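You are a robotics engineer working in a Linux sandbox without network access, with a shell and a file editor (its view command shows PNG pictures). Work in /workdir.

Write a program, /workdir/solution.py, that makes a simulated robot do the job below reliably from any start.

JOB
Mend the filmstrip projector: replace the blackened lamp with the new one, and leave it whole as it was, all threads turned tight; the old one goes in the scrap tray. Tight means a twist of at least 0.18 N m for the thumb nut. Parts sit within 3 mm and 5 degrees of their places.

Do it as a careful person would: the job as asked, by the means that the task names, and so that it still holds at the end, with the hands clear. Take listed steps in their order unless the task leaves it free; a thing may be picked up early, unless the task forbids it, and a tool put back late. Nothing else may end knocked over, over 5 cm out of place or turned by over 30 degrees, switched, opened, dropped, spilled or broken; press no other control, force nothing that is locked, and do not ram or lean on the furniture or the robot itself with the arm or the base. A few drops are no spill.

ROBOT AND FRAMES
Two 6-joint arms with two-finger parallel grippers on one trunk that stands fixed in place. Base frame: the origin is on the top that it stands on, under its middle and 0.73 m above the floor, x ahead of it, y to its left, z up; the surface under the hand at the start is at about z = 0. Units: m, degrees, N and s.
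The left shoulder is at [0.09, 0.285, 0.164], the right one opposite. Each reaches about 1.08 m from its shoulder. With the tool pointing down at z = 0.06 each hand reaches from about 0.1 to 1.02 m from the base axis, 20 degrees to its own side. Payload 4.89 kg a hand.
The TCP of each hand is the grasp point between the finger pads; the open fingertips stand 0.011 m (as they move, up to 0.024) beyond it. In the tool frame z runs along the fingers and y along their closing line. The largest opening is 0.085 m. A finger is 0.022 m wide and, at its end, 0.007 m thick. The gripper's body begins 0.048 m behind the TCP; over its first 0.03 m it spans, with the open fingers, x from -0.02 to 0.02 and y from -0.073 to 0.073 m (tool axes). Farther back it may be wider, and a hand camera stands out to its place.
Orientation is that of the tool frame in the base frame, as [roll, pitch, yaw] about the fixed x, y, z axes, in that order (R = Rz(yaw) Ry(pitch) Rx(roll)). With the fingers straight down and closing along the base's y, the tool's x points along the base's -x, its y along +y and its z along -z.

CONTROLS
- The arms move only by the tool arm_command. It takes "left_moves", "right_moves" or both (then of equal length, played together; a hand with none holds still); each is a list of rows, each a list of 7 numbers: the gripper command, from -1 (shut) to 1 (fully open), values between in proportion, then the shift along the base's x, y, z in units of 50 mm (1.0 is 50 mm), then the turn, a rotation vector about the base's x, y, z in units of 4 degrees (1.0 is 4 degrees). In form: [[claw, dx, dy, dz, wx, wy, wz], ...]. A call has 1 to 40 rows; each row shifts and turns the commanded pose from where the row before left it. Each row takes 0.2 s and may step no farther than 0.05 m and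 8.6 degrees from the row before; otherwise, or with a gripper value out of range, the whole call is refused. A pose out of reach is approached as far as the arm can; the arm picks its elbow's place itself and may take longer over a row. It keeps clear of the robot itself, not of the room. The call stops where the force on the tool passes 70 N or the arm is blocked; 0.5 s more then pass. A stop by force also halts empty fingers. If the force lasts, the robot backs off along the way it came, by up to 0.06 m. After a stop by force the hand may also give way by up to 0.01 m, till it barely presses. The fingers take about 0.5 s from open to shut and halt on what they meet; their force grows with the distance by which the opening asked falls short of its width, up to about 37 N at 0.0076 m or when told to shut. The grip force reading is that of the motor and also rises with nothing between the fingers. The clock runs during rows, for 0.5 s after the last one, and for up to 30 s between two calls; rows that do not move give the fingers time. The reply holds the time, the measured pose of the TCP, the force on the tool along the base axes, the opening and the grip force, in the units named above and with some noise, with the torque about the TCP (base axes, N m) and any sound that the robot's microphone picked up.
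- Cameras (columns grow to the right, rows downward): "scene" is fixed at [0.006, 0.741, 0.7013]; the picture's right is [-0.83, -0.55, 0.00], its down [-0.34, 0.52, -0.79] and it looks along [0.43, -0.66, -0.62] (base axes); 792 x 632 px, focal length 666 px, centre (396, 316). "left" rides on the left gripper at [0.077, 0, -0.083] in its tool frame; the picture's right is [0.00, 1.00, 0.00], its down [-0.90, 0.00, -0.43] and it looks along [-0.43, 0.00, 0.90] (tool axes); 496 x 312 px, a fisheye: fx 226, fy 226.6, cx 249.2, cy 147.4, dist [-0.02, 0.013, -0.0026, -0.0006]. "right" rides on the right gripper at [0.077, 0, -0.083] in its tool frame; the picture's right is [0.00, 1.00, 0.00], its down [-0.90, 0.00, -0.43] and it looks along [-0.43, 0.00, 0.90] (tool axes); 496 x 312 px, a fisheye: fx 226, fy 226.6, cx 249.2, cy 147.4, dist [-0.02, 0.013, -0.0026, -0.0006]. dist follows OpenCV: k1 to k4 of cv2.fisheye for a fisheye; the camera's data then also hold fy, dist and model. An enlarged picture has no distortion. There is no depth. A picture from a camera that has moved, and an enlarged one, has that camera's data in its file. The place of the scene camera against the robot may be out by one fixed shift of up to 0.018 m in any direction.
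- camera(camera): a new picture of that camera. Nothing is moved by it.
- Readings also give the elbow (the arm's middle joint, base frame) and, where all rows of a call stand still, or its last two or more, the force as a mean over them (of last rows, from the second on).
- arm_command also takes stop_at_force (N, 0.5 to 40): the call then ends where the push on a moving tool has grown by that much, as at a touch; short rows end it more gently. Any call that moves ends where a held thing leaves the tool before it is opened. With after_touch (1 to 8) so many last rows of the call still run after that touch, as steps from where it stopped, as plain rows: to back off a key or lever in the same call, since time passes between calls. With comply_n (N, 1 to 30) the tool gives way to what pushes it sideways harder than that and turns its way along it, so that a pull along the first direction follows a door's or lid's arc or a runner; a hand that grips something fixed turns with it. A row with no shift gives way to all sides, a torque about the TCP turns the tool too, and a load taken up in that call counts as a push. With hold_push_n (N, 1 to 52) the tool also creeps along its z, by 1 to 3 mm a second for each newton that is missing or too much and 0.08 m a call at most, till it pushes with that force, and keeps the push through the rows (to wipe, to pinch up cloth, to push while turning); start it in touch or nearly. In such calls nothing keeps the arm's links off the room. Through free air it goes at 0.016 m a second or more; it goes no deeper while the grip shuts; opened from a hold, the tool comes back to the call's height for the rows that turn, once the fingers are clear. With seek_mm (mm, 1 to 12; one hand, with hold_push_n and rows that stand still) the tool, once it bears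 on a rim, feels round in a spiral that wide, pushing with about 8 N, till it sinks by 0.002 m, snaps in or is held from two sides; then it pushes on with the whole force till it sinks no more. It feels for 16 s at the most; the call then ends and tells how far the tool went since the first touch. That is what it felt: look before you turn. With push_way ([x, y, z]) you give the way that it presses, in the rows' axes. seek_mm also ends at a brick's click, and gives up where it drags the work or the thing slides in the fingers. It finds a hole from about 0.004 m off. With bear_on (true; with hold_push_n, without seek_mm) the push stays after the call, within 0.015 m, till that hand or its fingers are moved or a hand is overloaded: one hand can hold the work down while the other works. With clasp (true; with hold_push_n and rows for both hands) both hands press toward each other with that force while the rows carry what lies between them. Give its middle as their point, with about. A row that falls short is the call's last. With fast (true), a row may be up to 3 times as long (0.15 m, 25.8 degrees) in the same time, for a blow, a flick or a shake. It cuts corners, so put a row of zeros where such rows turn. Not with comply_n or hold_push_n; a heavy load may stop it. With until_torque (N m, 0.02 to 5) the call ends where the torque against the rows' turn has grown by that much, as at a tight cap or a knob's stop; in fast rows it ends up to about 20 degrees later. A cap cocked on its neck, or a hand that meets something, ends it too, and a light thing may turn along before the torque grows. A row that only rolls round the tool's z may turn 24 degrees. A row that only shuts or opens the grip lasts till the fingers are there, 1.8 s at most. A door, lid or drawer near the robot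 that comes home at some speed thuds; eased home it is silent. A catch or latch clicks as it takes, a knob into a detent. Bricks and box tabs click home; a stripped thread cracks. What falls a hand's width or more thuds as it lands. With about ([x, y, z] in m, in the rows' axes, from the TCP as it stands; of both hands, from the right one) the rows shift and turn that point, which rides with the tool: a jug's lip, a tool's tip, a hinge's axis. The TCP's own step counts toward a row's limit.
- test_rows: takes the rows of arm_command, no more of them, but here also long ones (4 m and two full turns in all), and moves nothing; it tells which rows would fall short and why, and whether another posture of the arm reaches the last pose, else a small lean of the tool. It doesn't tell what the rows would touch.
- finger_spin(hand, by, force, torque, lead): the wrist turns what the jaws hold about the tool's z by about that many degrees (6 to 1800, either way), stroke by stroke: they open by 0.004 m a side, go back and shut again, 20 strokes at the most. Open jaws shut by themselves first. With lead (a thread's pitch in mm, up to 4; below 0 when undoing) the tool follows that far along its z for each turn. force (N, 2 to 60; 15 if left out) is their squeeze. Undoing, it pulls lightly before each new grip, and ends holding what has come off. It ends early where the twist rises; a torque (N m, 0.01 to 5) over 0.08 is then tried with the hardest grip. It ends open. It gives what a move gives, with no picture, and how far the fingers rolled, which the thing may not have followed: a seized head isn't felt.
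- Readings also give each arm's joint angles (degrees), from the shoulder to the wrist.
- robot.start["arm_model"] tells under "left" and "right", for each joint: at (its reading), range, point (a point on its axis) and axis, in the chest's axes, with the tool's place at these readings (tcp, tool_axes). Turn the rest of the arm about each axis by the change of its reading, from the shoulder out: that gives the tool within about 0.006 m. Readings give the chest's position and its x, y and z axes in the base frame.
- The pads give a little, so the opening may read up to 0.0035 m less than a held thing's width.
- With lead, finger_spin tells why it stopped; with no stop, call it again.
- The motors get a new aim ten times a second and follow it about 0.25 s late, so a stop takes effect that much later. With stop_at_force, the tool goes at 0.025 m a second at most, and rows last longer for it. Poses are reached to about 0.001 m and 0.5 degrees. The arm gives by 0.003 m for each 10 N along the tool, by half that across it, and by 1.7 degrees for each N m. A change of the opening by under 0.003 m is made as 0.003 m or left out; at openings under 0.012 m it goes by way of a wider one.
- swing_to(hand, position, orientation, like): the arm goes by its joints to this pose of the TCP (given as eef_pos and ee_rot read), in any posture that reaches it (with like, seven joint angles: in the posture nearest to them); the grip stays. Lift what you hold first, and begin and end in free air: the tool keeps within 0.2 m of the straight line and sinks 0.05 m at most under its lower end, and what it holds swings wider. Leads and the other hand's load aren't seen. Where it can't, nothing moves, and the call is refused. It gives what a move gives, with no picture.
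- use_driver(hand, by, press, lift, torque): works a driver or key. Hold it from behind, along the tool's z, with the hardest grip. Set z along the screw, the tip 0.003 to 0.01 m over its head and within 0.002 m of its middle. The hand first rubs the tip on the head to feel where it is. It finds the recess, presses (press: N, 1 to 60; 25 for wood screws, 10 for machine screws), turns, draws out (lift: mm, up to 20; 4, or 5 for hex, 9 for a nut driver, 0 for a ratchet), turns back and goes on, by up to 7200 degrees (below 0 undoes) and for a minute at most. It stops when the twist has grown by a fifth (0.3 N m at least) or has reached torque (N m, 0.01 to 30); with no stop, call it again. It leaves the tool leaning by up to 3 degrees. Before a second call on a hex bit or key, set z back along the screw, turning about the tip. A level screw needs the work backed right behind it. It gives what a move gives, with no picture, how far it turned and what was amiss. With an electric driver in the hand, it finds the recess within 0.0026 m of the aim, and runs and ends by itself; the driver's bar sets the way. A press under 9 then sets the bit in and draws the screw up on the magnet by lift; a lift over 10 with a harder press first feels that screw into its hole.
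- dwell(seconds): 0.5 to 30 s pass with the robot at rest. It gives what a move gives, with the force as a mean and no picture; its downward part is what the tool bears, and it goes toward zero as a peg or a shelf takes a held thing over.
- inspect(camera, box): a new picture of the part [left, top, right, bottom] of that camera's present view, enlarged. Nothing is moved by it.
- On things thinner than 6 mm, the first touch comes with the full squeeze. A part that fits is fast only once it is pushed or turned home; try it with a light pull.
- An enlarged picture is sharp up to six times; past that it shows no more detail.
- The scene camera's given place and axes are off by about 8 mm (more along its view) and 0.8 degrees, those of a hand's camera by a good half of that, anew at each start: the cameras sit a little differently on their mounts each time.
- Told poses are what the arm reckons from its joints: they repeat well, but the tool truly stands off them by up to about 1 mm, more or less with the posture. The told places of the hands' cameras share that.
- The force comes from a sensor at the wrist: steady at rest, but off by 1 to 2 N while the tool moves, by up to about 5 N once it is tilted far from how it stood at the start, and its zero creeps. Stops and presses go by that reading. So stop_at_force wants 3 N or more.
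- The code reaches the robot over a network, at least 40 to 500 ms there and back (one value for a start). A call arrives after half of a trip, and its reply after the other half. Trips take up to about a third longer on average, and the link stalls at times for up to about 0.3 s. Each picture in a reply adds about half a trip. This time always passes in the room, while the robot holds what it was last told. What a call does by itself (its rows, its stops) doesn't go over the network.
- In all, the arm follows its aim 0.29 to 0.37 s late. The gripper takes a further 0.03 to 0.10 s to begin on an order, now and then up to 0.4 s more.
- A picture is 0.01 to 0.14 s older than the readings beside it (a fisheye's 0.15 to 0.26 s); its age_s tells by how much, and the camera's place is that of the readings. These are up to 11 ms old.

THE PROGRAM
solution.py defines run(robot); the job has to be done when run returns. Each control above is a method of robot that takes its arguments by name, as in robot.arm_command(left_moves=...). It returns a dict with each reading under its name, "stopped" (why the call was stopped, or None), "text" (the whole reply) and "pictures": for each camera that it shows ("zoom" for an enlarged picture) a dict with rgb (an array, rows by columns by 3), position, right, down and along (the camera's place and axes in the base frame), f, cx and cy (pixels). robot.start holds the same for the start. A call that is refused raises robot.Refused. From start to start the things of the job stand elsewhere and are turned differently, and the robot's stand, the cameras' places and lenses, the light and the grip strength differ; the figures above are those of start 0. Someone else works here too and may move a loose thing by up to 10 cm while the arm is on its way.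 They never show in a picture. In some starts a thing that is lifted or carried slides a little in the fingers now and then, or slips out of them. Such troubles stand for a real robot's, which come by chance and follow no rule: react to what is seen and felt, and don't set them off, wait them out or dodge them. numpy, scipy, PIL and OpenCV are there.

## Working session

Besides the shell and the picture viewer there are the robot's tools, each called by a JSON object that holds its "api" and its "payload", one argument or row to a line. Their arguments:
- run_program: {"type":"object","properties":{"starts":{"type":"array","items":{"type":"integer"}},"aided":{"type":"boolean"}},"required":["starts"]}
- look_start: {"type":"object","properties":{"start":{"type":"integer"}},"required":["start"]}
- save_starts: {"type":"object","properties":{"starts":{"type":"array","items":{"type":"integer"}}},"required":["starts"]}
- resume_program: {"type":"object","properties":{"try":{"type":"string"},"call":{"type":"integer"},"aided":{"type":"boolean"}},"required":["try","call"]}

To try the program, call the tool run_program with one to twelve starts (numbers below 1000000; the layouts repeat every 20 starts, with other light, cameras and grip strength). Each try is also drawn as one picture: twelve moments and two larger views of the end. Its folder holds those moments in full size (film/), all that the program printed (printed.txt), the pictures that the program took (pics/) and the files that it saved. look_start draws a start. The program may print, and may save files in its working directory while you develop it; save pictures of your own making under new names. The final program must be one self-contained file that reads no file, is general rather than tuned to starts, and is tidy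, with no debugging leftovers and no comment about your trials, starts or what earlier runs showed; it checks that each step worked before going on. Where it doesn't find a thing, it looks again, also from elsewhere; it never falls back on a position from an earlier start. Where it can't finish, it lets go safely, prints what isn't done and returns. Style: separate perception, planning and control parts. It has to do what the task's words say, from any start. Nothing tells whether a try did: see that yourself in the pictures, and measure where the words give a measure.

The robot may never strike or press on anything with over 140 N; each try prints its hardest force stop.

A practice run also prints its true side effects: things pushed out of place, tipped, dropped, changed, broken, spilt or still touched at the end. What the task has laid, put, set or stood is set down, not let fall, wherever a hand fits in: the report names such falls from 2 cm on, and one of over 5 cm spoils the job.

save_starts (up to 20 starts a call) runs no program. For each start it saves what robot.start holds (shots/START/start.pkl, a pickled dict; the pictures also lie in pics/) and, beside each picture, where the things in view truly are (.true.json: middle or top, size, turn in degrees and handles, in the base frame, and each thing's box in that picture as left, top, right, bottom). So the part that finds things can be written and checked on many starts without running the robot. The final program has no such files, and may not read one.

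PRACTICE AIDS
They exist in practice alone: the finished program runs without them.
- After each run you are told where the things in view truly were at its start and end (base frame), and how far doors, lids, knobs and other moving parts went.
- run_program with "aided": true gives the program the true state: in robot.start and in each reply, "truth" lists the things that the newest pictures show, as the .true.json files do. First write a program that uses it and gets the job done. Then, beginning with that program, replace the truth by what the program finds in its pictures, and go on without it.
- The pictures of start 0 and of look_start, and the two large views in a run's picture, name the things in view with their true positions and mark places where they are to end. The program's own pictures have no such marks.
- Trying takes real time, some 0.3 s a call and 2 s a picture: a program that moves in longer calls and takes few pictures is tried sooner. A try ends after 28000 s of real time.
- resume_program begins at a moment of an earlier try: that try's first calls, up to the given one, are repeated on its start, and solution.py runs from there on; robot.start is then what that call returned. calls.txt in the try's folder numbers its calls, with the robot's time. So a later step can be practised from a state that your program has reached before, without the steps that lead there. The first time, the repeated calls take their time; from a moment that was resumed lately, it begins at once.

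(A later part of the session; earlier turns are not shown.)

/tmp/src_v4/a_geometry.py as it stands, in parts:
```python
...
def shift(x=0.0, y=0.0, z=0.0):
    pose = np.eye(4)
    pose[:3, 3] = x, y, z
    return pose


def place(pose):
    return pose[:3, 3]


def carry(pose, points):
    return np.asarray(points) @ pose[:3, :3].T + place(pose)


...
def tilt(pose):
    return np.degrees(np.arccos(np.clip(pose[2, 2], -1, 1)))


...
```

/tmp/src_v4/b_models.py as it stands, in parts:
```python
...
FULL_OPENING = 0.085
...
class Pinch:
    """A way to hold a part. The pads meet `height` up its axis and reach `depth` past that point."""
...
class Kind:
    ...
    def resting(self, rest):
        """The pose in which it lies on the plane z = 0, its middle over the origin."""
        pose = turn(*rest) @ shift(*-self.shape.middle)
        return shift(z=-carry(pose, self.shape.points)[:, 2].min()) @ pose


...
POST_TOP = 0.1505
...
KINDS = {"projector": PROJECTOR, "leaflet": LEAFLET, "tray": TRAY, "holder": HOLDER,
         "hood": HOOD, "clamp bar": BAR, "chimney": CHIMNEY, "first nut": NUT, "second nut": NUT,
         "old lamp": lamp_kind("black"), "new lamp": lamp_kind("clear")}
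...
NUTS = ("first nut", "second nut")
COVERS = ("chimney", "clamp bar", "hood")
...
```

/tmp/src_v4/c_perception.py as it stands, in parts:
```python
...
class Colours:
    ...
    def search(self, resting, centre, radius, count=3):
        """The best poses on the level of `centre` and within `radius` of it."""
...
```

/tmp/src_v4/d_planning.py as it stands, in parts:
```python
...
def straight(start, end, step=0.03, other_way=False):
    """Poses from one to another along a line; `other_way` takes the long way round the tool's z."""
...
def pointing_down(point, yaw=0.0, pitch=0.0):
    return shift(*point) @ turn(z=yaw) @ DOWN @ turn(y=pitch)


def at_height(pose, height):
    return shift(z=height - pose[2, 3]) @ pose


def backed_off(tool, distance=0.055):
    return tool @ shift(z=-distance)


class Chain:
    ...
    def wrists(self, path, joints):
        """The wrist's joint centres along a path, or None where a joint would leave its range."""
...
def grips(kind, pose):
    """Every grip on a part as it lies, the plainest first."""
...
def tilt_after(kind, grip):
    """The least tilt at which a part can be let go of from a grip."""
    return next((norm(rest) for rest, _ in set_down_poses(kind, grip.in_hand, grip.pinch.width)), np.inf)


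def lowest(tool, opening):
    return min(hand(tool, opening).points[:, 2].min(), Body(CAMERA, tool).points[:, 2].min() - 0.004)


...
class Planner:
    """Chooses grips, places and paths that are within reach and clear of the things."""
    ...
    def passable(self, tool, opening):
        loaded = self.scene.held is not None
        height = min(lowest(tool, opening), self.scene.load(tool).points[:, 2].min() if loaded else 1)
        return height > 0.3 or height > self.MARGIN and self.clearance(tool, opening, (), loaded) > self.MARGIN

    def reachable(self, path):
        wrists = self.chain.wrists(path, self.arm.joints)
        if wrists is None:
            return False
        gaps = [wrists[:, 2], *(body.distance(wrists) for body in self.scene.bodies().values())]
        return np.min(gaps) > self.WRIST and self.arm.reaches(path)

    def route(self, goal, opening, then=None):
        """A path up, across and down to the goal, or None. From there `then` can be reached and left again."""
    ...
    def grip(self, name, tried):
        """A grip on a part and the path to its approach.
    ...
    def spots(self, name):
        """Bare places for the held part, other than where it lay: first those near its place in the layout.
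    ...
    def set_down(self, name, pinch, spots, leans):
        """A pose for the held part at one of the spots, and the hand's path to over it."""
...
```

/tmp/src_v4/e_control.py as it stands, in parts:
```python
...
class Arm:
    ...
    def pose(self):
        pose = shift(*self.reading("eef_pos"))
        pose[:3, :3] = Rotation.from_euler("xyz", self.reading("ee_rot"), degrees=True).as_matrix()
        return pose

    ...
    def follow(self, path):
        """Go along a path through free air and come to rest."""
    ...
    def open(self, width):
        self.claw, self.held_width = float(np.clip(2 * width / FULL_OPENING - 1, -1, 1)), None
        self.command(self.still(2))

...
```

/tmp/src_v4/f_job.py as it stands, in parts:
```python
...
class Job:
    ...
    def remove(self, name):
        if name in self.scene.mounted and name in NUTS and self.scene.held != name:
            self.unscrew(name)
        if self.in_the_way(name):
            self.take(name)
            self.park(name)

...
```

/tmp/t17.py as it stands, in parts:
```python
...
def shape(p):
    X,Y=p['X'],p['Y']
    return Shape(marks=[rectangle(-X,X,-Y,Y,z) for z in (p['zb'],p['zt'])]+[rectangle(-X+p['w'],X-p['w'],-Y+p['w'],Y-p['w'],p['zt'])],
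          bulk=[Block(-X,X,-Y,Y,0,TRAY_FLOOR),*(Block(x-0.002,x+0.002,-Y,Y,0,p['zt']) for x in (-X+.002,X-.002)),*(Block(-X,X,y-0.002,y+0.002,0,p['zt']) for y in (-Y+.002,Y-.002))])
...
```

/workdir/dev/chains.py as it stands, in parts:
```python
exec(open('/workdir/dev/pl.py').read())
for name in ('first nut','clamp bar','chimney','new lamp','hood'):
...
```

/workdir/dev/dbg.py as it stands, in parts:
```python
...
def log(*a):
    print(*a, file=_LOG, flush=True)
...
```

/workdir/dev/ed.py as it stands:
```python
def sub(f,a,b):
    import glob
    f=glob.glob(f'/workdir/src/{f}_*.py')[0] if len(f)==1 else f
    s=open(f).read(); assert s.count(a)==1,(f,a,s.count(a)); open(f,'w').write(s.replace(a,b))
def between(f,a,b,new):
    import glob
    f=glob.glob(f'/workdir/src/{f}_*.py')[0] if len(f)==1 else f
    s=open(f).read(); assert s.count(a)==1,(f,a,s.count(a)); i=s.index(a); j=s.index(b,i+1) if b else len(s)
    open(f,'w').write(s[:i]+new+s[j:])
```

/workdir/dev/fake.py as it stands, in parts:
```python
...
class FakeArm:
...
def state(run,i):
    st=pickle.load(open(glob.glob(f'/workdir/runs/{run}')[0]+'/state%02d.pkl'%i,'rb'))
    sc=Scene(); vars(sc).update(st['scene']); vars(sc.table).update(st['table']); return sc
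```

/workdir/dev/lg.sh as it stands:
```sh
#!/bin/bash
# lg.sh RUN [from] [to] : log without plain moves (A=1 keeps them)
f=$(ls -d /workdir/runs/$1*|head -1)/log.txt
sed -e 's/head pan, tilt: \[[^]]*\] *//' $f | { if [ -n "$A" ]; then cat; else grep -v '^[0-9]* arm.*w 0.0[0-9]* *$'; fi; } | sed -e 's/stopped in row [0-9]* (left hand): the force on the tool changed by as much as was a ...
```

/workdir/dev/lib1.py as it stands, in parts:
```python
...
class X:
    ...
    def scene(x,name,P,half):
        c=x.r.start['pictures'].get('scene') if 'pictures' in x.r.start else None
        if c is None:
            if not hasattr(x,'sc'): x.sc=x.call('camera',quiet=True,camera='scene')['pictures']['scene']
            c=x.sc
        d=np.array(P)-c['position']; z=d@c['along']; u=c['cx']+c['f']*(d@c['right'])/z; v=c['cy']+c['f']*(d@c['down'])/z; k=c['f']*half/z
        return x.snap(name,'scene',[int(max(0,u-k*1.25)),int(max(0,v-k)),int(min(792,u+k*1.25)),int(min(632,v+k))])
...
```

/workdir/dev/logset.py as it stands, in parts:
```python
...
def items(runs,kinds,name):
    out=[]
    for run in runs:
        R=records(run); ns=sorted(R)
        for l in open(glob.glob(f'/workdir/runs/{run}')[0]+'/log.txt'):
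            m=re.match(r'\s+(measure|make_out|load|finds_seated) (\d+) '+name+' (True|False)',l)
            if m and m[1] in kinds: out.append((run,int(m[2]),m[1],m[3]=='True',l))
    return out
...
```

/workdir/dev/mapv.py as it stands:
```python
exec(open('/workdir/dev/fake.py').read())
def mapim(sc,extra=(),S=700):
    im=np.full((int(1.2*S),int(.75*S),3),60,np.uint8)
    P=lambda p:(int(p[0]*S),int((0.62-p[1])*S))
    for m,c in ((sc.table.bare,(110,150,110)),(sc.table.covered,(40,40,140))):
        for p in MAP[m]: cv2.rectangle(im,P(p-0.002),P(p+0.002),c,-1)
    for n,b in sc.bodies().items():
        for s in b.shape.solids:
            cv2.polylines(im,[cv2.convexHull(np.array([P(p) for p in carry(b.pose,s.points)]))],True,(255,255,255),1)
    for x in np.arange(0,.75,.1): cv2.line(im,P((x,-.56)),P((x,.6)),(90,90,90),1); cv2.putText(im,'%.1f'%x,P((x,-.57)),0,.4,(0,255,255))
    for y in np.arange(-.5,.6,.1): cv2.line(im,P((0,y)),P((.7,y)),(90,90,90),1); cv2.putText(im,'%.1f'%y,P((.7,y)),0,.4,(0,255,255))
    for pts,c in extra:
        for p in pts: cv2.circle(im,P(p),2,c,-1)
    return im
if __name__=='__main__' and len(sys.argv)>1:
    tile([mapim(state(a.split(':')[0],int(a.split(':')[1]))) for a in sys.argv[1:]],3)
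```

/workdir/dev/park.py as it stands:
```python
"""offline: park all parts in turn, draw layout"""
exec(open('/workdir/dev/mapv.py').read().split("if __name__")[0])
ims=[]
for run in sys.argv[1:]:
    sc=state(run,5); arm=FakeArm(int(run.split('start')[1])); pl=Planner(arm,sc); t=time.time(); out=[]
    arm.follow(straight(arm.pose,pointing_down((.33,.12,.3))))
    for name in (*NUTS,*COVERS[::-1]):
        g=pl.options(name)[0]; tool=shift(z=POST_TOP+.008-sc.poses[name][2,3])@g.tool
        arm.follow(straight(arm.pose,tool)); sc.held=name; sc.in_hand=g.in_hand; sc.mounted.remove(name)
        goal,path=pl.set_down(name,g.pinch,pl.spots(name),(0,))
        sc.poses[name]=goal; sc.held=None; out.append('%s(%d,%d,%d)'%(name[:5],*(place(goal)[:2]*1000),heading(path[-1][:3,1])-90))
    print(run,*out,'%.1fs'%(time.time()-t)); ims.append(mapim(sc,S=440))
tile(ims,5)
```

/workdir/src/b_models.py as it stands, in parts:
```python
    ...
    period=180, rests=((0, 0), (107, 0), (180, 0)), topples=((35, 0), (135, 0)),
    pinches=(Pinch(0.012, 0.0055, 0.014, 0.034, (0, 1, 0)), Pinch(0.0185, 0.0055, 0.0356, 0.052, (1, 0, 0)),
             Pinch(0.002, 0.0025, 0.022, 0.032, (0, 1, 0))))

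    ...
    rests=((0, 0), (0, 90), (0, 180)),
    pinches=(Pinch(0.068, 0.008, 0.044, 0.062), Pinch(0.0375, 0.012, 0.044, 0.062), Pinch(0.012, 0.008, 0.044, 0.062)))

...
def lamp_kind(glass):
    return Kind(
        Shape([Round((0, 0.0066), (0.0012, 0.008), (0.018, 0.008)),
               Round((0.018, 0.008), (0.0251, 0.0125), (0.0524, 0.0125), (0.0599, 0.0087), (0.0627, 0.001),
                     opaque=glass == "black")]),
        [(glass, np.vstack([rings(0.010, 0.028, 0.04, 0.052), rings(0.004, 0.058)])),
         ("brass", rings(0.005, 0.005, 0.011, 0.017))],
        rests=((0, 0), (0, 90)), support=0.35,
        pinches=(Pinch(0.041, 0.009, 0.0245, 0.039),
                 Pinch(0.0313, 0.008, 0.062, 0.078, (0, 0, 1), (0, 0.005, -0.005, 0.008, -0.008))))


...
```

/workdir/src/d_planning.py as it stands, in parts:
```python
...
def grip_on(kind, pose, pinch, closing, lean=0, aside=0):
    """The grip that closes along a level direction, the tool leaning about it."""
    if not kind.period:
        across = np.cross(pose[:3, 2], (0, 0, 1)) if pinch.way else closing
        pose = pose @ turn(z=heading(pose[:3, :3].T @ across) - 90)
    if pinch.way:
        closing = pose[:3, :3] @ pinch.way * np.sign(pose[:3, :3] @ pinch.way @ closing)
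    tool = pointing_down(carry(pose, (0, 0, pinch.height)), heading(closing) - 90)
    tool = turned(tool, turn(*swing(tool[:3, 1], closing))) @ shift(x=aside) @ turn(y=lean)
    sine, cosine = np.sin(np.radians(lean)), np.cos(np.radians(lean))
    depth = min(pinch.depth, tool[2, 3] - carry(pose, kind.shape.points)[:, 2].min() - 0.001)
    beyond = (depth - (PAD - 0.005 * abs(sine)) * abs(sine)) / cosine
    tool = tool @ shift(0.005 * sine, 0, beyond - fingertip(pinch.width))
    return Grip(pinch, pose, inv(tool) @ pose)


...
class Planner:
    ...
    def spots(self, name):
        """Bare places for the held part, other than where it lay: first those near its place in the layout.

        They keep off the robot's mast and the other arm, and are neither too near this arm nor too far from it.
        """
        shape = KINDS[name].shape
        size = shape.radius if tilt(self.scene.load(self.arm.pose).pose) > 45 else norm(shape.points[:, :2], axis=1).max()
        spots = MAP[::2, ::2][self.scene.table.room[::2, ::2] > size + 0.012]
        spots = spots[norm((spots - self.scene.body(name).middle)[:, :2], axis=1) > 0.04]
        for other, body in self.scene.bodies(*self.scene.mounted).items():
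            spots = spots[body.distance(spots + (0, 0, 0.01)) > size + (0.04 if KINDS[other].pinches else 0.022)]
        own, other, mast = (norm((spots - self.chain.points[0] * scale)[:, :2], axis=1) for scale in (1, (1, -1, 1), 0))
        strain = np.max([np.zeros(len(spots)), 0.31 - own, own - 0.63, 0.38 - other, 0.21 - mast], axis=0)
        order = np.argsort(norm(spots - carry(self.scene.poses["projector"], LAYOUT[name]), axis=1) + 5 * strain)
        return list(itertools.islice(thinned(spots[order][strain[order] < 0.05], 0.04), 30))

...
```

```bash
cd /workdir && cat > /tmp/e1.py <<'EOF'
exec(open('dev/ed.py').read())
between('d','LAYOUT = {','def straight','''LAYOUT = {"new lamp": (-0.105, -0.205, 0), "first nut": (-0.115, -0.06, 0), "second nut": (-0.12, 0.02, 0),
          "hood": (0.055, 0.29, 0), "clamp bar": (0.035, 0.17, 0), "chimney": (0, 0.095, 0),
          "old lamp": (0.05, -0.20, 0)}


''')
between('d','    def route(self','    def first_route','''    def route(self, goal, opening, then=None):
        """A path up, across and down to the goal, or None. From there `then` can be reached and left again."""
        start, last = self.arm.pose, []
        if then is not None:
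            away = backed_off(then, 0.07)
            last = straight(goal, then) + straight(then, away) + straight(away, shift(z=0.15) @ away, 0.05)
        for other_way in (False, True):
            if self.chain.wrists(straight(start, goal, 0.1, other_way)[::-3][::-1] + last, self.arm.joints) is None:
                continue
            for levels in self.levels(goal):
                path = self.arch(goal, opening, other_way, levels)
                if self.reachable(path + last):
                    return path
        return None

    def levels(self, goal):
        """The heights at which the way across may begin and end. A load is carried low if it can be."""
        here = self.arm.pose[2, 3]
        low, high = sorted((here, goal[2, 3]))
        levels = [(max(high - lower, here), high) for lower in (0, 0.08, 0.16)]
        return dict.fromkeys([(low, low)] + levels if self.scene.held else levels)

    def climb(self, track, opening):
        """The heights along a track for a hand that rises where it has to, and never sinks."""
        heights = [0.0]
        for tool in track:
            heights.append(heights[-1])
            while not self.passable(at_height(tool, max(heights[-1], tool[2, 3])), opening):
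                heights[-1] = max(heights[-1], tool[2, 3]) + 0.006
        return np.maximum(heights[1:], [tool[2, 3] for tool in track])

    def arch(self, goal, opening, other_way, levels):
        """The path that goes across between the two levels, and over what is in its way."""
        step = 0.015 if self.scene.held else 0.03
        first, last = at_height(self.arm.pose, levels[0]), at_height(goal, levels[1])
        track = [first, *straight(first, last, step, other_way)]
        heights = np.minimum(self.climb(track, opening), self.climb(track[::-1], opening)[::-1])
        corners = [self.arm.pose, *map(at_height, track, ndimage.maximum_filter1d(heights, 3)), goal]
        return [tool for start, end in zip(corners, corners[1:]) for tool in straight(start, end, 1.2 * step)]

''')
EOF
python /tmp/e1.py
cat > /tmp/t22.py <<'EOF'
exec(open('/workdir/dev/mapv.py').read().split("if __name__")[0])
run=sys.argv[1]
sc=state(run,5); arm=FakeArm(int(run.split('start')[1])); pl=Planner(arm,sc)
arm.follow(straight(arm.pose,pointing_down((.33,.12,.3))))
back=[]
for name in (*NUTS,*COVERS[::-1]):
    t=time.time()
    g,path=pl.grip(name,[]); arm.follow(path); print(name,'empty',len(path),'%.1fs'%(time.time()-t),[int(p[2,3]*1000) for p in path])
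    tool=shift(z=POST_TOP+.008-sc.poses[name][2,3])@g.tool
    arm.follow(straight(arm.pose,tool)); sc.held=name; sc.in_hand=g.in_hand; sc.mounted.remove(name); arm.opening=g.pinch.width
    t=time.time()
    goal,path=pl.set_down(name,g.pinch,pl.spots(name),(0,))
    print('   ',len(path),'%.1fs'%(time.time()-t),[(*(place(p@g.in_hand)*1000).round().astype(int).tolist(),) for p in path])
    arm.follow(path)
    sc.poses[name]=goal; sc.held=None; arm.follow(straight(arm.pose,shift(z=.03)@arm.pose))
EOF
python /tmp/t22.py 028_start2; python dev/park.py 028_start2 028_start3 028_start5 028_start6 028_start7 028_start8 028_start10 028_start14 028_start15 028_start17
```

```text
first nut empty 6 0.0s [300, 300, 300, 271, 243, 215]
    16 0.3s [(289, 123, 169), (279, 115, 169), (268, 106, 169), (258, 98, 169), (253, 94, 160), (247, 89, 151), (242, 85, 145), (237, 81, 139), (235, 79, 123), (233, 78, 108), (231, 76, 92), (229, 74, 77), (226, 72, 61), (221, 68, 49), (216, 64, 37), (216, 64, 25)]
second nut empty 11 0.1s [115, 148, 182, 215, 215, 215, 215, 215, 215, 215, 215]
    21 0.3s [(373, 123, 169), (360, 125, 169), (346, 126, 169), (332, 128, 169), (318, 130, 169), (304, 132, 169), (291, 133, 169), (277, 135, 169), (263, 137, 169), (249, 139, 163), (242, 140, 154), (236, 140, 145), (233, 141, 130), (231, 141, 115), (229, 141, 100), (226, 142, 85), (224, 142, 70), (222, 142, 55), (215, 143, 46), (208, 144, 37), (208, 144, 25)]
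hood empty 9 0.1s [117, 153, 189, 189, 189, 189, 189, 189, 189]
    28 0.3s [(331, 123, 169), (334, 138, 169), (337, 152, 169), (339, 167, 169), (342, 182, 163), (343, 189, 148), (345, 196, 133), (345, 199, 116), (346, 202, 99), (346, 205, 83), (347, 208, 66), (347, 211, 49), (350, 226, 43), (351, 233, 34), (352, 240, 25), (355, 255, 25), (358, 270, 25), (360, 284, 25), (363, 299, 25), (366, 313, 25), (368, 328, 25), (371, 343, 25), (373, 357, 25), (376, 372, 25), (379, 387, 25), (381, 401, 25), (384, 416, 25), (384, 416, 25)]
clamp bar empty 13 0.1s [178, 197, 197, 197, 197, 197, 197, 197, 197, 197, 197, 197, 197]
    22 0.3s [(331, 123, 169), (334, 137, 169), (337, 151, 169), (341, 164, 163), (342, 169, 151), (343, 173, 139), (344, 178, 127), (345, 185, 118), (347, 192, 109), (348, 199, 100), (350, 206, 91), (353, 219, 91), (354, 224, 79), (355, 228, 67), (356, 233, 55), (357, 240, 49), (359, 247, 43), (360, 254, 34), (362, 261, 25), (365, 274, 25), (368, 288, 25), (368, 288, 25)]
chimney empty 10 0.1s [114, 144, 173, 173, 173, 173, 173, 173, 173, 173]
    15 0.2s [(331, 123, 163), (327, 136, 163), (324, 150, 163), (322, 154, 151), (321, 158, 139), (320, 163, 127), (316, 176, 121), (314, 181, 105), (313, 185, 89), (312, 189, 73), (308, 203, 67), (306, 209, 55), (304, 216, 43), (304, 216, 34), (304, 216, 25)]
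028_start2 first(215,64,0) secon(207,144,0) hood(383,416,0) clamp(367,288,0) chimn(303,216,0) 1.4s
028_start3 first(215,64,0) secon(207,144,0) hood(383,408,0) clamp(367,280,0) chimn(279,216,0) 1.4s
028_start5 first(215,56,0) secon(207,136,0) hood(383,408,0) clamp(367,280,0) chimn(423,200,0) 1.4s
028_start6 first(215,56,0) secon(207,136,0) hood(383,416,0) clamp(367,288,0) chimn(303,216,0) 1.4s
028_start7 first(215,56,0) secon(207,136,0) hood(383,416,0) clamp(359,288,0) chimn(295,216,0) 1.4s
028_start8 first(215,56,0) secon(207,136,0) hood(383,408,0) clamp(367,280,0) chimn(279,216,0) 1.4s
028_start10 first(215,56,0) secon(207,136,0) hood(383,408,0) clamp(367,280,0) chimn(423,200,0) 1.4s
028_start14 first(215,56,0) secon(207,136,0) hood(359,344,0) clamp(247,240,0) chimn(359,216,0) 1.4s
028_start15 first(215,56,0) secon(207,136,0) hood(383,408,0) clamp(359,280,0) chimn(423,208,0) 1.4s
028_start17 first(215,64,0) secon(207,144,0) hood(383,408,0) clamp(367,280,0) chimn(423,200,0) 1.4s
```

View /workdir/pics/a.png

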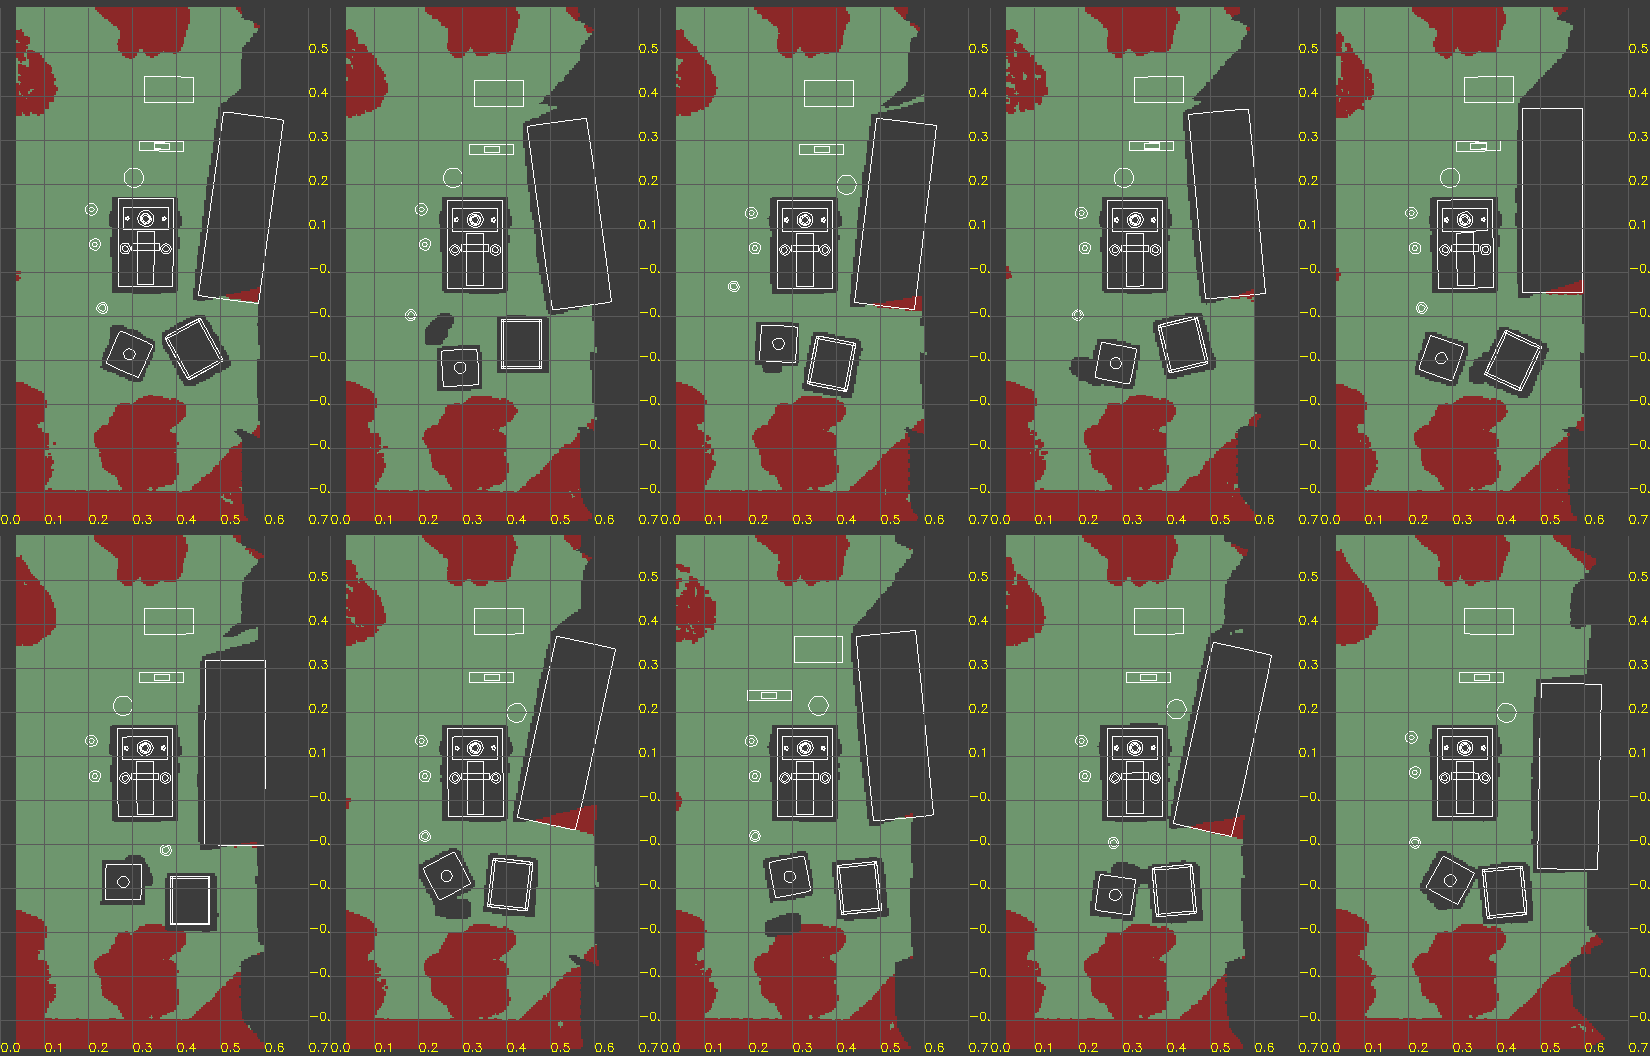

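```bash
cd /workdir && cat > /tmp/e1.py <<'EOF'
exec(open('dev/ed.py').read())
sub('d','size + (0.04 if KINDS[other].pinches else 0.022)','size + (0.03 if KINDS[other].pinches else 0.022)')
sub('d','"clamp bar": (0.035, 0.17, 0), "chimney": (0, 0.095, 0)','"clamp bar": (0.03, 0.175, 0), "chimney": (0, 0.097, 0)')
EOF
python /tmp/e1.py; python dev/park.py 028_start2 028_start3 028_start5 028_start6 028_start7 028_start8 028_start10 028_start14 028_start15 028_start17; python /tmp/t21.py
```

```text
028_start2 first(215,64,0) secon(207,144,0) hood(383,416,0) clamp(359,296,0) chimn(327,224,0) 1.4s
028_start3 first(215,64,0) secon(207,144,0) hood(383,408,0) clamp(359,296,44) chimn(295,216,0) 1.4s
028_start5 first(215,56,0) secon(207,136,0) hood(383,408,0) clamp(359,296,45) chimn(295,216,0) 1.4s
028_start6 first(215,56,0) secon(207,136,0) hood(383,416,0) clamp(359,296,0) chimn(327,216,0) 1.4s
028_start7 first(215,56,0) secon(207,136,0) hood(383,416,0) clamp(359,296,0) chimn(327,216,0) 1.4s
028_start8 first(215,56,0) secon(207,136,0) hood(383,408,0) clamp(359,296,45) chimn(295,216,0) 1.4s
028_start10 first(215,56,0) secon(207,136,0) hood(383,408,0) clamp(359,296,45) chimn(295,216,0) 1.4s
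028_start14 first(215,56,0) secon(207,136,0) hood(359,344,0) clamp(271,240,0) chimn(375,216,0) 1.4s
028_start15 first(215,56,0) secon(207,136,0) hood(383,408,0) clamp(359,296,45) chimn(295,216,0) 1.4s
028_start17 first(215,64,0) secon(207,144,0) hood(383,408,0) clamp(359,296,44) chimn(295,216,0) 1.4s
029_start3 (245.6 7.8 12.3) yaw -64.9 tilt 90.0 [([0.224, 0.183, 0.038], -90.0, 0), ([0.353, 0.248, 0.009], -91.0, 0), ([0.376, 0.391, 0.052], -90.0, 0), ([0.246, 0.007, 0.013], 25.0, 90), ([0.436, -0.163, 0.035], -91.0, 0), ([0.296, -0.216, 0.011], -87.0, 0)]
   (np.float64(2.0), 'projector', 0.062, -65, 58, np.float64(90.0), np.float64(4.3), True)
   (np.float64(0.8), 'projector', 0.062, -65, 50, np.float64(90.0), np.float64(4.3), True)
   (np.float64(-0.2), 'projector', 0.062, -65, 58, np.float64(90.0), np.float64(4.3), True)
   (np.float64(-0.7), 'projector', 0.062, -65, 50, np.float64(90.0), np.float64(4.3), True)
029_start5 (338.4 192.7 7.5) yaw -95.6 tilt 106.8 [([0.338, 0.192, 0.009], 85.0, 107)]
   (np.float64(-23.9), 'projector', 0.0356, 174, 20, np.float64(35.0), np.float64(-0.8), False)
   (np.float64(-23.9), 'projector', 0.0356, -6, 20, np.float64(107.0), np.float64(-0.8), False)
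   (np.float64(-25.3), 'chimney', 0.0356, 174, 32, np.float64(35.0), np.float64(-0.8), False)
   (np.float64(-37.4), 'projector', 0.0356, -6, 58, np.float64(35.0), np.float64(-0.8), False)
029_start19 (332.2 -56.8 13.3) yaw 30.6 tilt 90.0 [([0.224, 0.184, 0.038], -90.0, 0), ([0.352, 0.248, 0.009], -90.0, 0), ([0.376, 0.392, 0.052], -90.0, 0), ([0.208, -0.04, 0.031], -20.0, 0), ([0.333, -0.057, 0.013], 120.0, 90), ([0.3, -0.182, 0.011], -114.0, 0)]
   (np.float64(-0.8), 'projector', 0.062, 31, 58, np.float64(90.0), np.float64(5.3), False)
   (np.float64(-2.0), 'projector', 0.062, 31, 58, np.float64(90.0), np.float64(5.3), False)
   (np.float64(-2.0), 'projector', 0.062, 31, 50, np.float64(90.0), np.float64(5.3), False)
   (np.float64(-3.1), 'projector', 0.062, 31, 50, np.float64(90.0), np.float64(5.3), False)
```

View /workdir/pics/a.png

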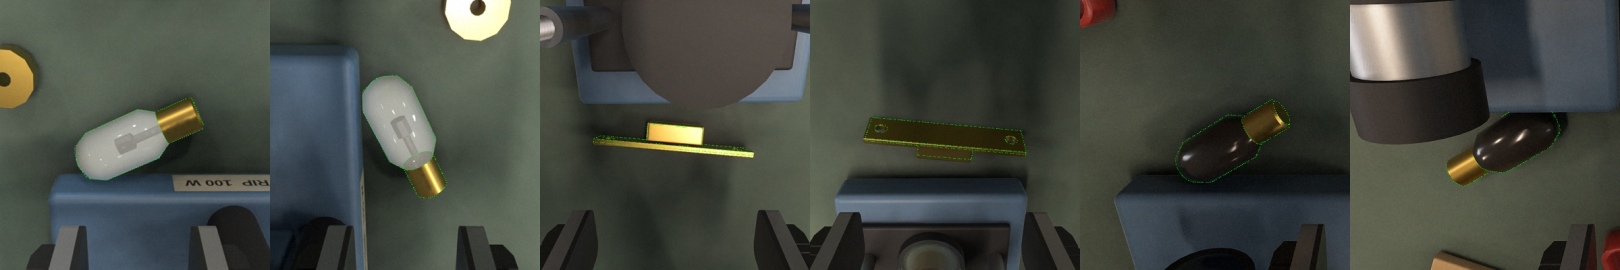

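```bash
cd /workdir && cat > /tmp/e1.py <<'EOF'
exec(open('dev/ed.py').read())
sub('b','''             Pinch(0.002, 0.0025, 0.022, 0.032, (0, 1, 0))))''','''             Pinch(0.002, 0.0025, 0.022, 0.032, (0, 1, 0)), Pinch(0.0083, 0.005, 0.0166, 0.028, (0, 0, 1))))''')
sub('b','''Pinch(0.012, 0.008, 0.044, 0.062)))''','''Pinch(0.012, 0.008, 0.044, 0.062),
             Pinch(0.0375, 0.010, 0.075, FULL_OPENING, (0, 0, 1), (0, 0.010, -0.010))))''')
sub('b','''(0, 0.005, -0.005, 0.008, -0.008))))''','''(0, 0.005, -0.005, 0.008, -0.008)),
                 Pinch(0.006, 0.006, 0.016, 0.028)))''')
sub('d','''carry(pose, kind.shape.points)[:, 2].min() - 0.001)''','''max(carry(pose, kind.shape.points)[:, 2].min(), 0) - 0.001)''')
EOF
python /tmp/e1.py; python /tmp/t21.py; cat > /tmp/t23.py <<'EOF'
exec(open('/workdir/dev/pl.py').read())
for name in ('new lamp','chimney','clamp bar','first nut'):
    k=KINDS[name]
    for rest in k.rests:
        out={}
        for g in grips(k,shift(.3,0,0)@k.resting(rest)):
            if lowest(g.tool,g.pinch.width)>0: out.setdefault((k.pinches.index(g.pinch)),set()).add((round(180-tilt(g.tool)),float(round(min(tilt_after(k,g),999)))))
        print(name,rest,{a:sorted(b) for a,b in out.items()})
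EOF
python /tmp/t23.py
```

```text
029_start3 (245.6 7.8 12.3) yaw -64.9 tilt 90.0 [([0.224, 0.183, 0.038], -90.0, 0), ([0.353, 0.248, 0.009], -91.0, 0), ([0.376, 0.391, 0.052], -90.0, 0), ([0.246, 0.007, 0.013], 25.0, 90), ([0.436, -0.163, 0.035], -91.0, 0), ([0.296, -0.216, 0.011], -87.0, 0)]
   (np.float64(2.0), 'projector', 0.062, -65, 58, np.float64(90.0), np.float64(4.3), True)
   (np.float64(0.8), 'projector', 0.062, -65, 50, np.float64(90.0), np.float64(4.3), True)
   (np.float64(-0.2), 'projector', 0.062, -65, 58, np.float64(90.0), np.float64(4.3), True)
   (np.float64(-0.7), 'projector', 0.062, -65, 50, np.float64(90.0), np.float64(4.3), True)
029_start5 (338.4 192.7 7.5) yaw -95.6 tilt 106.8 [([0.338, 0.192, 0.009], 85.0, 107)]
   (np.float64(-12.1), 'projector', 0.0166, -96, 60, inf, np.float64(-2.2), False)
   (np.float64(-12.6), 'projector', 0.0166, -96, 52, inf, np.float64(-2.2), False)
   (np.float64(-13.5), 'projector', 0.0166, 84, 60, inf, np.float64(-2.2), False)
   (np.float64(-13.5), 'projector', 0.0166, 84, 52, inf, np.float64(-2.2), False)
029_start19 (332.2 -56.8 13.3) yaw 30.6 tilt 90.0 [([0.224, 0.184, 0.038], -90.0, 0), ([0.352, 0.248, 0.009], -90.0, 0), ([0.376, 0.392, 0.052], -90.0, 0), ([0.208, -0.04, 0.031], -20.0, 0), ([0.333, -0.057, 0.013], 120.0, 90), ([0.3, -0.182, 0.011], -114.0, 0)]
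   (np.float64(9.2), 'projector', 0.016, 121, 32, np.float64(90.0), np.float64(7.3), True)
   (np.float64(8.9), 'projector', 0.016, 121, 20, np.float64(90.0), np.float64(7.3), True)
   (np.float64(8.9), 'projector', 0.016, -59, 20, np.float64(90.0), np.float64(7.3), True)
   (np.float64(-0.0), 'projector', 0.016, 121, 0, np.float64(90.0), np.float64(7.3), True)
new lamp (0, 0) {0: [(0, 0.0), (20, 0.0), (32, 0.0), (50, 0.0), (58, 0.0)]}
new lamp (0, 90) {0: [(0, 90.0), (20, 90.0), (32, 0.0), (32, 90.0), (50, 0.0), (50, 90.0), (58, 0.0), (58, 90.0)], 1: [(0, 90.0), (20, 90.0), (32, 90.0), (50, 90.0), (58, 90.0)], 2: [(0, 90.0), (20, 90.0), (32, 90.0), (50, 90.0), (58, 90.0)]}
chimney (0, 0) {0: [(0, 0.0), (20, 0.0), (32, 0.0), (50, 0.0), (58, 0.0)], 1: [(0, 0.0), (20, 0.0), (32, 0.0), (50, 0.0), (58, 0.0)], 2: [(50, 0.0), (58, 0.0)]}
chimney (0, 90) {0: [(0, 90.0), (20, 90.0), (32, 0.0), (32, 90.0), (50, 0.0), (50, 90.0), (58, 0.0)], 1: [(0, 90.0), (20, 90.0), (32, 0.0), (32, 90.0), (50, 0.0), (50, 90.0), (58, 0.0), (58, 90.0)], 2: [(0, 90.0), (20, 90.0), (32, 90.0), (50, 90.0), (58, 90.0)], 3: [(0, 90.0), (20, 90.0), (32, 90.0), (50, 90.0), (58, 90.0)]}
chimney (0, 180) {0: [(50, 90.0), (58, 90.0)], 1: [(0, 180.0), (20, 180.0), (32, 90.0), (50, 90.0), (58, 90.0)], 2: [(0, 180.0), (20, 180.0), (32, 90.0), (50, 90.0), (58, 90.0)]}
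clamp bar (0, 0) {0: [(0, 0.0), (20, 0.0), (32, 0.0), (50, 0.0), (58, 0.0)], 1: [(0, 0.0), (20, 0.0), (32, 0.0), (50, 0.0), (58, 0.0)], 2: [(0, 0.0), (20, 0.0), (32, 0.0), (50, 0.0), (58, 0.0)]}
clamp bar (107, 0) {1: [(20, 35.0), (20, 107.0), (32, 35.0), (50, 35.0), (58, 35.0)]}
clamp bar (180, 0) {2: [(0, 135.0), (20, 135.0), (32, 135.0), (50, 135.0), (58, 180.0)]}
first nut (0, 0) {0: [(0, 0.0), (20, 0.0), (32, 0.0), (50, 0.0), (58, 0.0)]}
first nut (0, 90) {0: [(0, 90.0), (20, 15.0), (20, 90.0), (32, 15.0), (32, 90.0), (50, 15.0), (50, 90.0), (58, 0.0), (58, 90.0)]}
first nut (0, 180) {0: [(0, 180.0), (20, 180.0), (32, 90.0), (50, 90.0), (58, 90.0)]}
```

```bash
cd /workdir && cat > /tmp/e1.py <<'EOF'
exec(open('dev/ed.py').read())
sub('b','''Pinch(0.0185, 0.0055, 0.0356, 0.052, (1, 0, 0)),''','''Pinch(0.0185, 0.0055, 0.0356, 0.052, (1, 0, 0), (0, 0.003, -0.003)),''')
sub('d','''    depth = min(pinch.depth, tool[2, 3] - max(carry(pose, kind.shape.points)[:, 2].min(), 0) - 0.001)
''','''    ground = max(carry(pose, kind.shape.points)[:, 2].min(), 0)
    depth = min(pinch.depth, tool[2, 3] - ground - 0.001 - abs(closing[2]) * pinch.opening / 2)
''')
EOF
python /tmp/e1.py; python /tmp/t21.py; python /tmp/t23.py | grep bar
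```

```text
029_start3 (245.6 7.8 12.3) yaw -64.9 tilt 90.0 [([0.224, 0.183, 0.038], -90.0, 0), ([0.353, 0.248, 0.009], -91.0, 0), ([0.376, 0.391, 0.052], -90.0, 0), ([0.246, 0.007, 0.013], 25.0, 90), ([0.436, -0.163, 0.035], -91.0, 0), ([0.296, -0.216, 0.011], -87.0, 0)]
   (np.float64(2.0), 'projector', 0.062, -65, 58, np.float64(90.0), np.float64(4.3), True)
   (np.float64(0.8), 'projector', 0.062, -65, 50, np.float64(90.0), np.float64(4.3), True)
   (np.float64(-0.2), 'projector', 0.062, -65, 58, np.float64(90.0), np.float64(4.3), True)
   (np.float64(-0.7), 'projector', 0.062, -65, 50, np.float64(90.0), np.float64(4.3), True)
029_start5 (338.4 192.7 7.5) yaw -95.6 tilt 106.8 [([0.338, 0.192, 0.009], 85.0, 107)]
   (np.float64(-2.3), 'projector', 0.0356, -6, 0, np.float64(107.0), np.float64(1.0), True)
   (np.float64(-12.7), 'projector', 0.0166, 84, 60, np.float64(107.0), np.float64(0.4), False)
   (np.float64(-12.8), 'projector', 0.0166, -96, 60, np.float64(107.0), np.float64(0.4), False)
   (np.float64(-13.0), 'projector', 0.0166, 84, 52, np.float64(107.0), np.float64(0.4), False)
029_start19 (332.2 -56.8 13.3) yaw 30.6 tilt 90.0 [([0.224, 0.184, 0.038], -90.0, 0), ([0.352, 0.248, 0.009], -90.0, 0), ([0.376, 0.392, 0.052], -90.0, 0), ([0.208, -0.04, 0.031], -20.0, 0), ([0.333, -0.057, 0.013], 120.0, 90), ([0.3, -0.182, 0.011], -114.0, 0)]
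   (np.float64(9.2), 'projector', 0.016, 121, 32, np.float64(90.0), np.float64(7.3), True)
   (np.float64(8.9), 'projector', 0.016, 121, 20, np.float64(90.0), np.float64(7.3), True)
   (np.float64(8.9), 'projector', 0.016, -59, 20, np.float64(90.0), np.float64(7.3), True)
   (np.float64(-0.0), 'projector', 0.016, 121, 0, np.float64(90.0), np.float64(7.3), True)
clamp bar (0, 0) {0: [(0, 0.0), (20, 0.0), (32, 0.0), (50, 0.0), (58, 0.0)], 1: [(0, 0.0), (20, 0.0), (32, 0.0), (50, 0.0), (58, 0.0)], 2: [(0, 0.0), (20, 0.0), (32, 0.0), (50, 0.0), (58, 0.0)]}
clamp bar (107, 0) {1: [(0, 107.0), (20, 35.0), (20, 107.0), (32, 35.0), (50, 35.0), (58, 35.0)], 3: [(17, 35.0), (26, 107.0), (36, 107.0), (52, 107.0), (60, 107.0)]}
clamp bar (180, 0) {2: [(0, 135.0), (20, 135.0), (32, 135.0), (50, 135.0), (58, 180.0)]}
```

```bash
cd /workdir && cat > /tmp/pulls.py <<'EOF'
import glob,re,sys
for d in sorted(glob.glob('/workdir/runs/0[2-9]*')):
    try: L=open(d+'/log.txt').read().split('\n')
    except: continue
    out=[]
    for i,l in enumerate(L):
        if 'heard' in l and 'pop' in l:
            fs=[]
            for k in L[max(0,i-8):i+1]:
                m=re.search(r'F \[([^\]]*)\]',k)
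                if m: fs.append(float(m.group(1).split(',')[2]))
            out.append('pull %.0f'%min(fs))
        if 'heard' in l and 'snap' in l:
            m=re.search(r"hold_push_n': (\d+)",l); out.append('snap %s'%(m.group(1) if m else 'feel'))
    if out: print(d.split('/')[-1],*out,end=' | ')
EOF
python /tmp/pulls.py
```

```text
020_start3 pull -1 snap 22 | 020_start4 pull -5 snap 22 | 021_start0 pull -12 snap 22 | 021_start1 pull -12 snap 22 | 021_start10 pull 0 snap feel pull -4 | 021_start11 pull -19 snap 22 | 021_start12 pull -15 snap 22 | 021_start13 pull -15 snap 22 | 021_start4 pull -5 snap 22 | 021_start9 pull -6 snap 22 | 028_start10 pull -9 snap 22 | 028_start14 pull -13 snap 22 | 028_start15 pull -15 snap 22 | 028_start16 pull -9 snap 34 | 028_start17 pull -14 snap 22 | 028_start2 pull -0 snap feel pull -9 snap 34 | 028_start3 pull -12 snap 34 | 028_start5 pull -13 snap 22 | 028_start6 pull -12 snap feel pull -9 snap 34 | 028_start7 pull -12 snap 34 | 028_start8 pull -10 snap 34 | 029_start0 pull -11 | 029_start1 pull -10 snap 22 | 029_start13 pull -14 snap 22 | 029_start17 pull -13 snap 22 | 029_start19 pull -10 | 029_start3 pull -9 | 029_start4 pull -9 | 029_start5 pull -15 snap 22 | 029_start6 pull -12 | 
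```

```bash
cd /workdir && for r in 028_start2 028_start6; do A=1 W=150 dev/lg.sh $r | grep -n -B7 -A3 'pop' | cut -c1-170 | head -34; echo; done
```

```text
194-== 10 put the old lamp in the scrap tray after call 241 cpu 18
195-243 arm 689.6 l [0.3759,-0.0797,0.1367] [-179.9,-0.2,-179.9] F [0.3,-0.1,-0.2] w 0.0391 
196-244 arm 692.5 l [0.3292,0.1195,0.1532] [179.9,0.1,179.6] F [-0.1,-0.3,0.3] w 0.0391 
197-   measure 246 projector True sup 0.63 (330.2 120.1 -0.1) yaw -0.0 tilt 0.2 moved [0.  0.  0.1] ERR [-0.1  0.  -0.2] -90.0 tilt 0 0.3s
198-   measure 247 old lamp True sup 0.57 (330.6 120.2 42.0) yaw 8.7 tilt 0.2 moved [0.5 0.2 0.1] ERR [ 0.5  0.2 -0. ] -90.0 tilt 0 0.1s
199-248 arm 695.2 l [0.3306,0.12,0.1327] [179.9,0.1,-179.9] F [0.5,0.0,0.7] w 0.0391 
200-249 arm 697.7 l [0.331,0.1201,0.0977] [-179.8,-0.3,-179.9] F [1.0,0.2,0.4] w 0.0391 f6
201:250 arm 699.0 l [0.331,0.1201,0.0978] [-179.8,-0.3,-179.9] F [0.8,0.1,0.4] w 0.0247  heard: pop
202-251 arm 700.4 l [0.3309,0.1199,0.0979] [-179.8,-0.2,-179.9] F [0.7,-1.2,-4.0] w 0.0247  heard: snap
203-252 arm 701.7 l [0.3308,0.1199,0.0979] [-179.8,-0.2,-179.9] F [1.2,-0.7,-9.3] w 0.0247 
204:253 arm 703.1 l [0.3309,0.1205,0.1021] [-179.8,-0.3,-179.9] F [0.8,-1.3,-0.3] w 0.0247  heard: pop
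205-254 arm 707.2 l [0.3307,0.1202,0.2147] [-179.8,-0.3,-179.9] F [0.6,-0.1,-0.4] w 0.0247 
206-   load 255 old lamp True sup 0.53 moved [ 0. -0.  0.] [-0.1  0.  -0. ] ERR [ 0.7  0.3 -0.3] -90.0 tilt 0 0.1s
207-257 arm 711.1 l [0.4419,-0.1736,0.2143] [-179.8,-0.3,-179.9] F [0.5,-0.6,0.3] w 0.0247 

217-   measure 268 old lamp True sup 0.63 (329.5 120.4 42.0) yaw -2.8 tilt 0.1 moved [0.3 0.2 0. ] ERR [ 0.5  0.3 -0. ] -90.0 tilt 0 0.1s
218-269 arm 695.0 l [0.329,0.1202,0.1331] [-179.9,0.2,179.9] F [0.0,-0.8,0.3] w 0.0388 
219-270 arm 697.5 l [0.3293,0.1201,0.0985] [-179.9,0.1,-179.6] F [-0.3,-0.4,0.9] w 0.0388 f6
220-271 arm 698.8 l [0.3295,0.1202,0.0985] [-180.0,-0.2,-179.6] F [-1.1,0.7,3.4] w 0.0247 
221-272 arm 700.0 l [0.3295,0.1203,0.0985] [-180.0,-0.2,-179.6] F [-0.1,-1.3,-2.7] w 0.0247 
222-273 arm 701.3 l [0.3295,0.1203,0.0985] [-180.0,-0.2,-179.6] F [-0.1,-1.5,-6.0] w 0.0247 
223-274 arm 702.6 l [0.3295,0.1203,0.0985] [-180.0,-0.2,-179.6] F [0.2,-1.5,-12.5] w 0.0247 
224:275 arm 703.9 l [0.33,0.12,0.1039] [-180.0,-0.3,-179.6] F [0.0,-0.4,-0.1] w 0.0247  heard: pop
225-276 arm 705.2 l [0.33,0.1201,0.1049] [179.9,-0.3,-179.6] F [-0.2,-0.6,0.0] w 0.0247 
226-277 arm 706.4 l [0.33,0.1198,0.1066] [179.9,-0.3,-179.6] F [0.0,-1.0,0.0] w 0.0247 
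227-278 arm 707.7 l [0.33,0.12,0.1089] [179.9,-0.3,-179.6] F [0.4,-0.8,-0.2] w 0.0247 
--
241-   measure 295 projector True sup 0.67 (329.2 120.1 0.0) yaw 0.3 tilt 0.1 moved [-0.1 -0.2  0.1] ERR [-0.5 -0.1 -0.1] -90.0 tilt 0 0.3s
242-   measure 296 old lamp True sup 0.62 (329.1 120.1 42.3) yaw 3.0 tilt 0.3 moved [-0.   0.2  0. ] ERR [0.2 0.1 0.3] -90.0 tilt 0 0.1s
243-297 arm 731.5 l [0.3287,0.1204,0.1332] [179.7,0.0,-179.7] F [-0.2,-0.5,0.6] w 0.0395 
244-298 arm 734.0 l [0.3299,0.1199,0.0984] [179.7,0.0,-179.7] F [-0.1,-0.8,1.2] w 0.0391 f6
245-299 arm 735.3 l [0.3298,0.1201,0.0985] [179.7,0.0,-179.7] F [-0.5,-0.2,1.6] w 0.0247 
246-300 arm 736.5 l [0.3298,0.1201,0.0985] [179.7,0.0,-179.7] F [0.8,-1.1,-5.4] w 0.0247 
247-301 arm 737.8 l [0.3298,0.1201,0.0985] [179.7,0.0,-179.7] F [0.3,-1.3,-9.0] w 0.0247 
248:302 arm 739.1 l [0.3299,0.12,0.1035] [179.7,0.0,-179.7] F [-0.2,-0.8,-0.5] w 0.0247  heard: pop
249-303 arm 743.0 l [0.3301,0.1201,0.2138] [179.7,0.0,-179.7] F [-0.2,-0.9,-0.6] w 0.0247 
250-   load 304 old lamp True sup 0.56 moved [-0.6  0.   0.4] [0.  0.2 0. ] ERR [ 1.1  0.  -1. ] -90.0 tilt 0 0.1s
251-306 arm 746.8 l [0.4387,-0.1624,0.2138] [179.9,0.3,-179.7] F [0.0,-0.5,-0.1] w 0.0247 
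```

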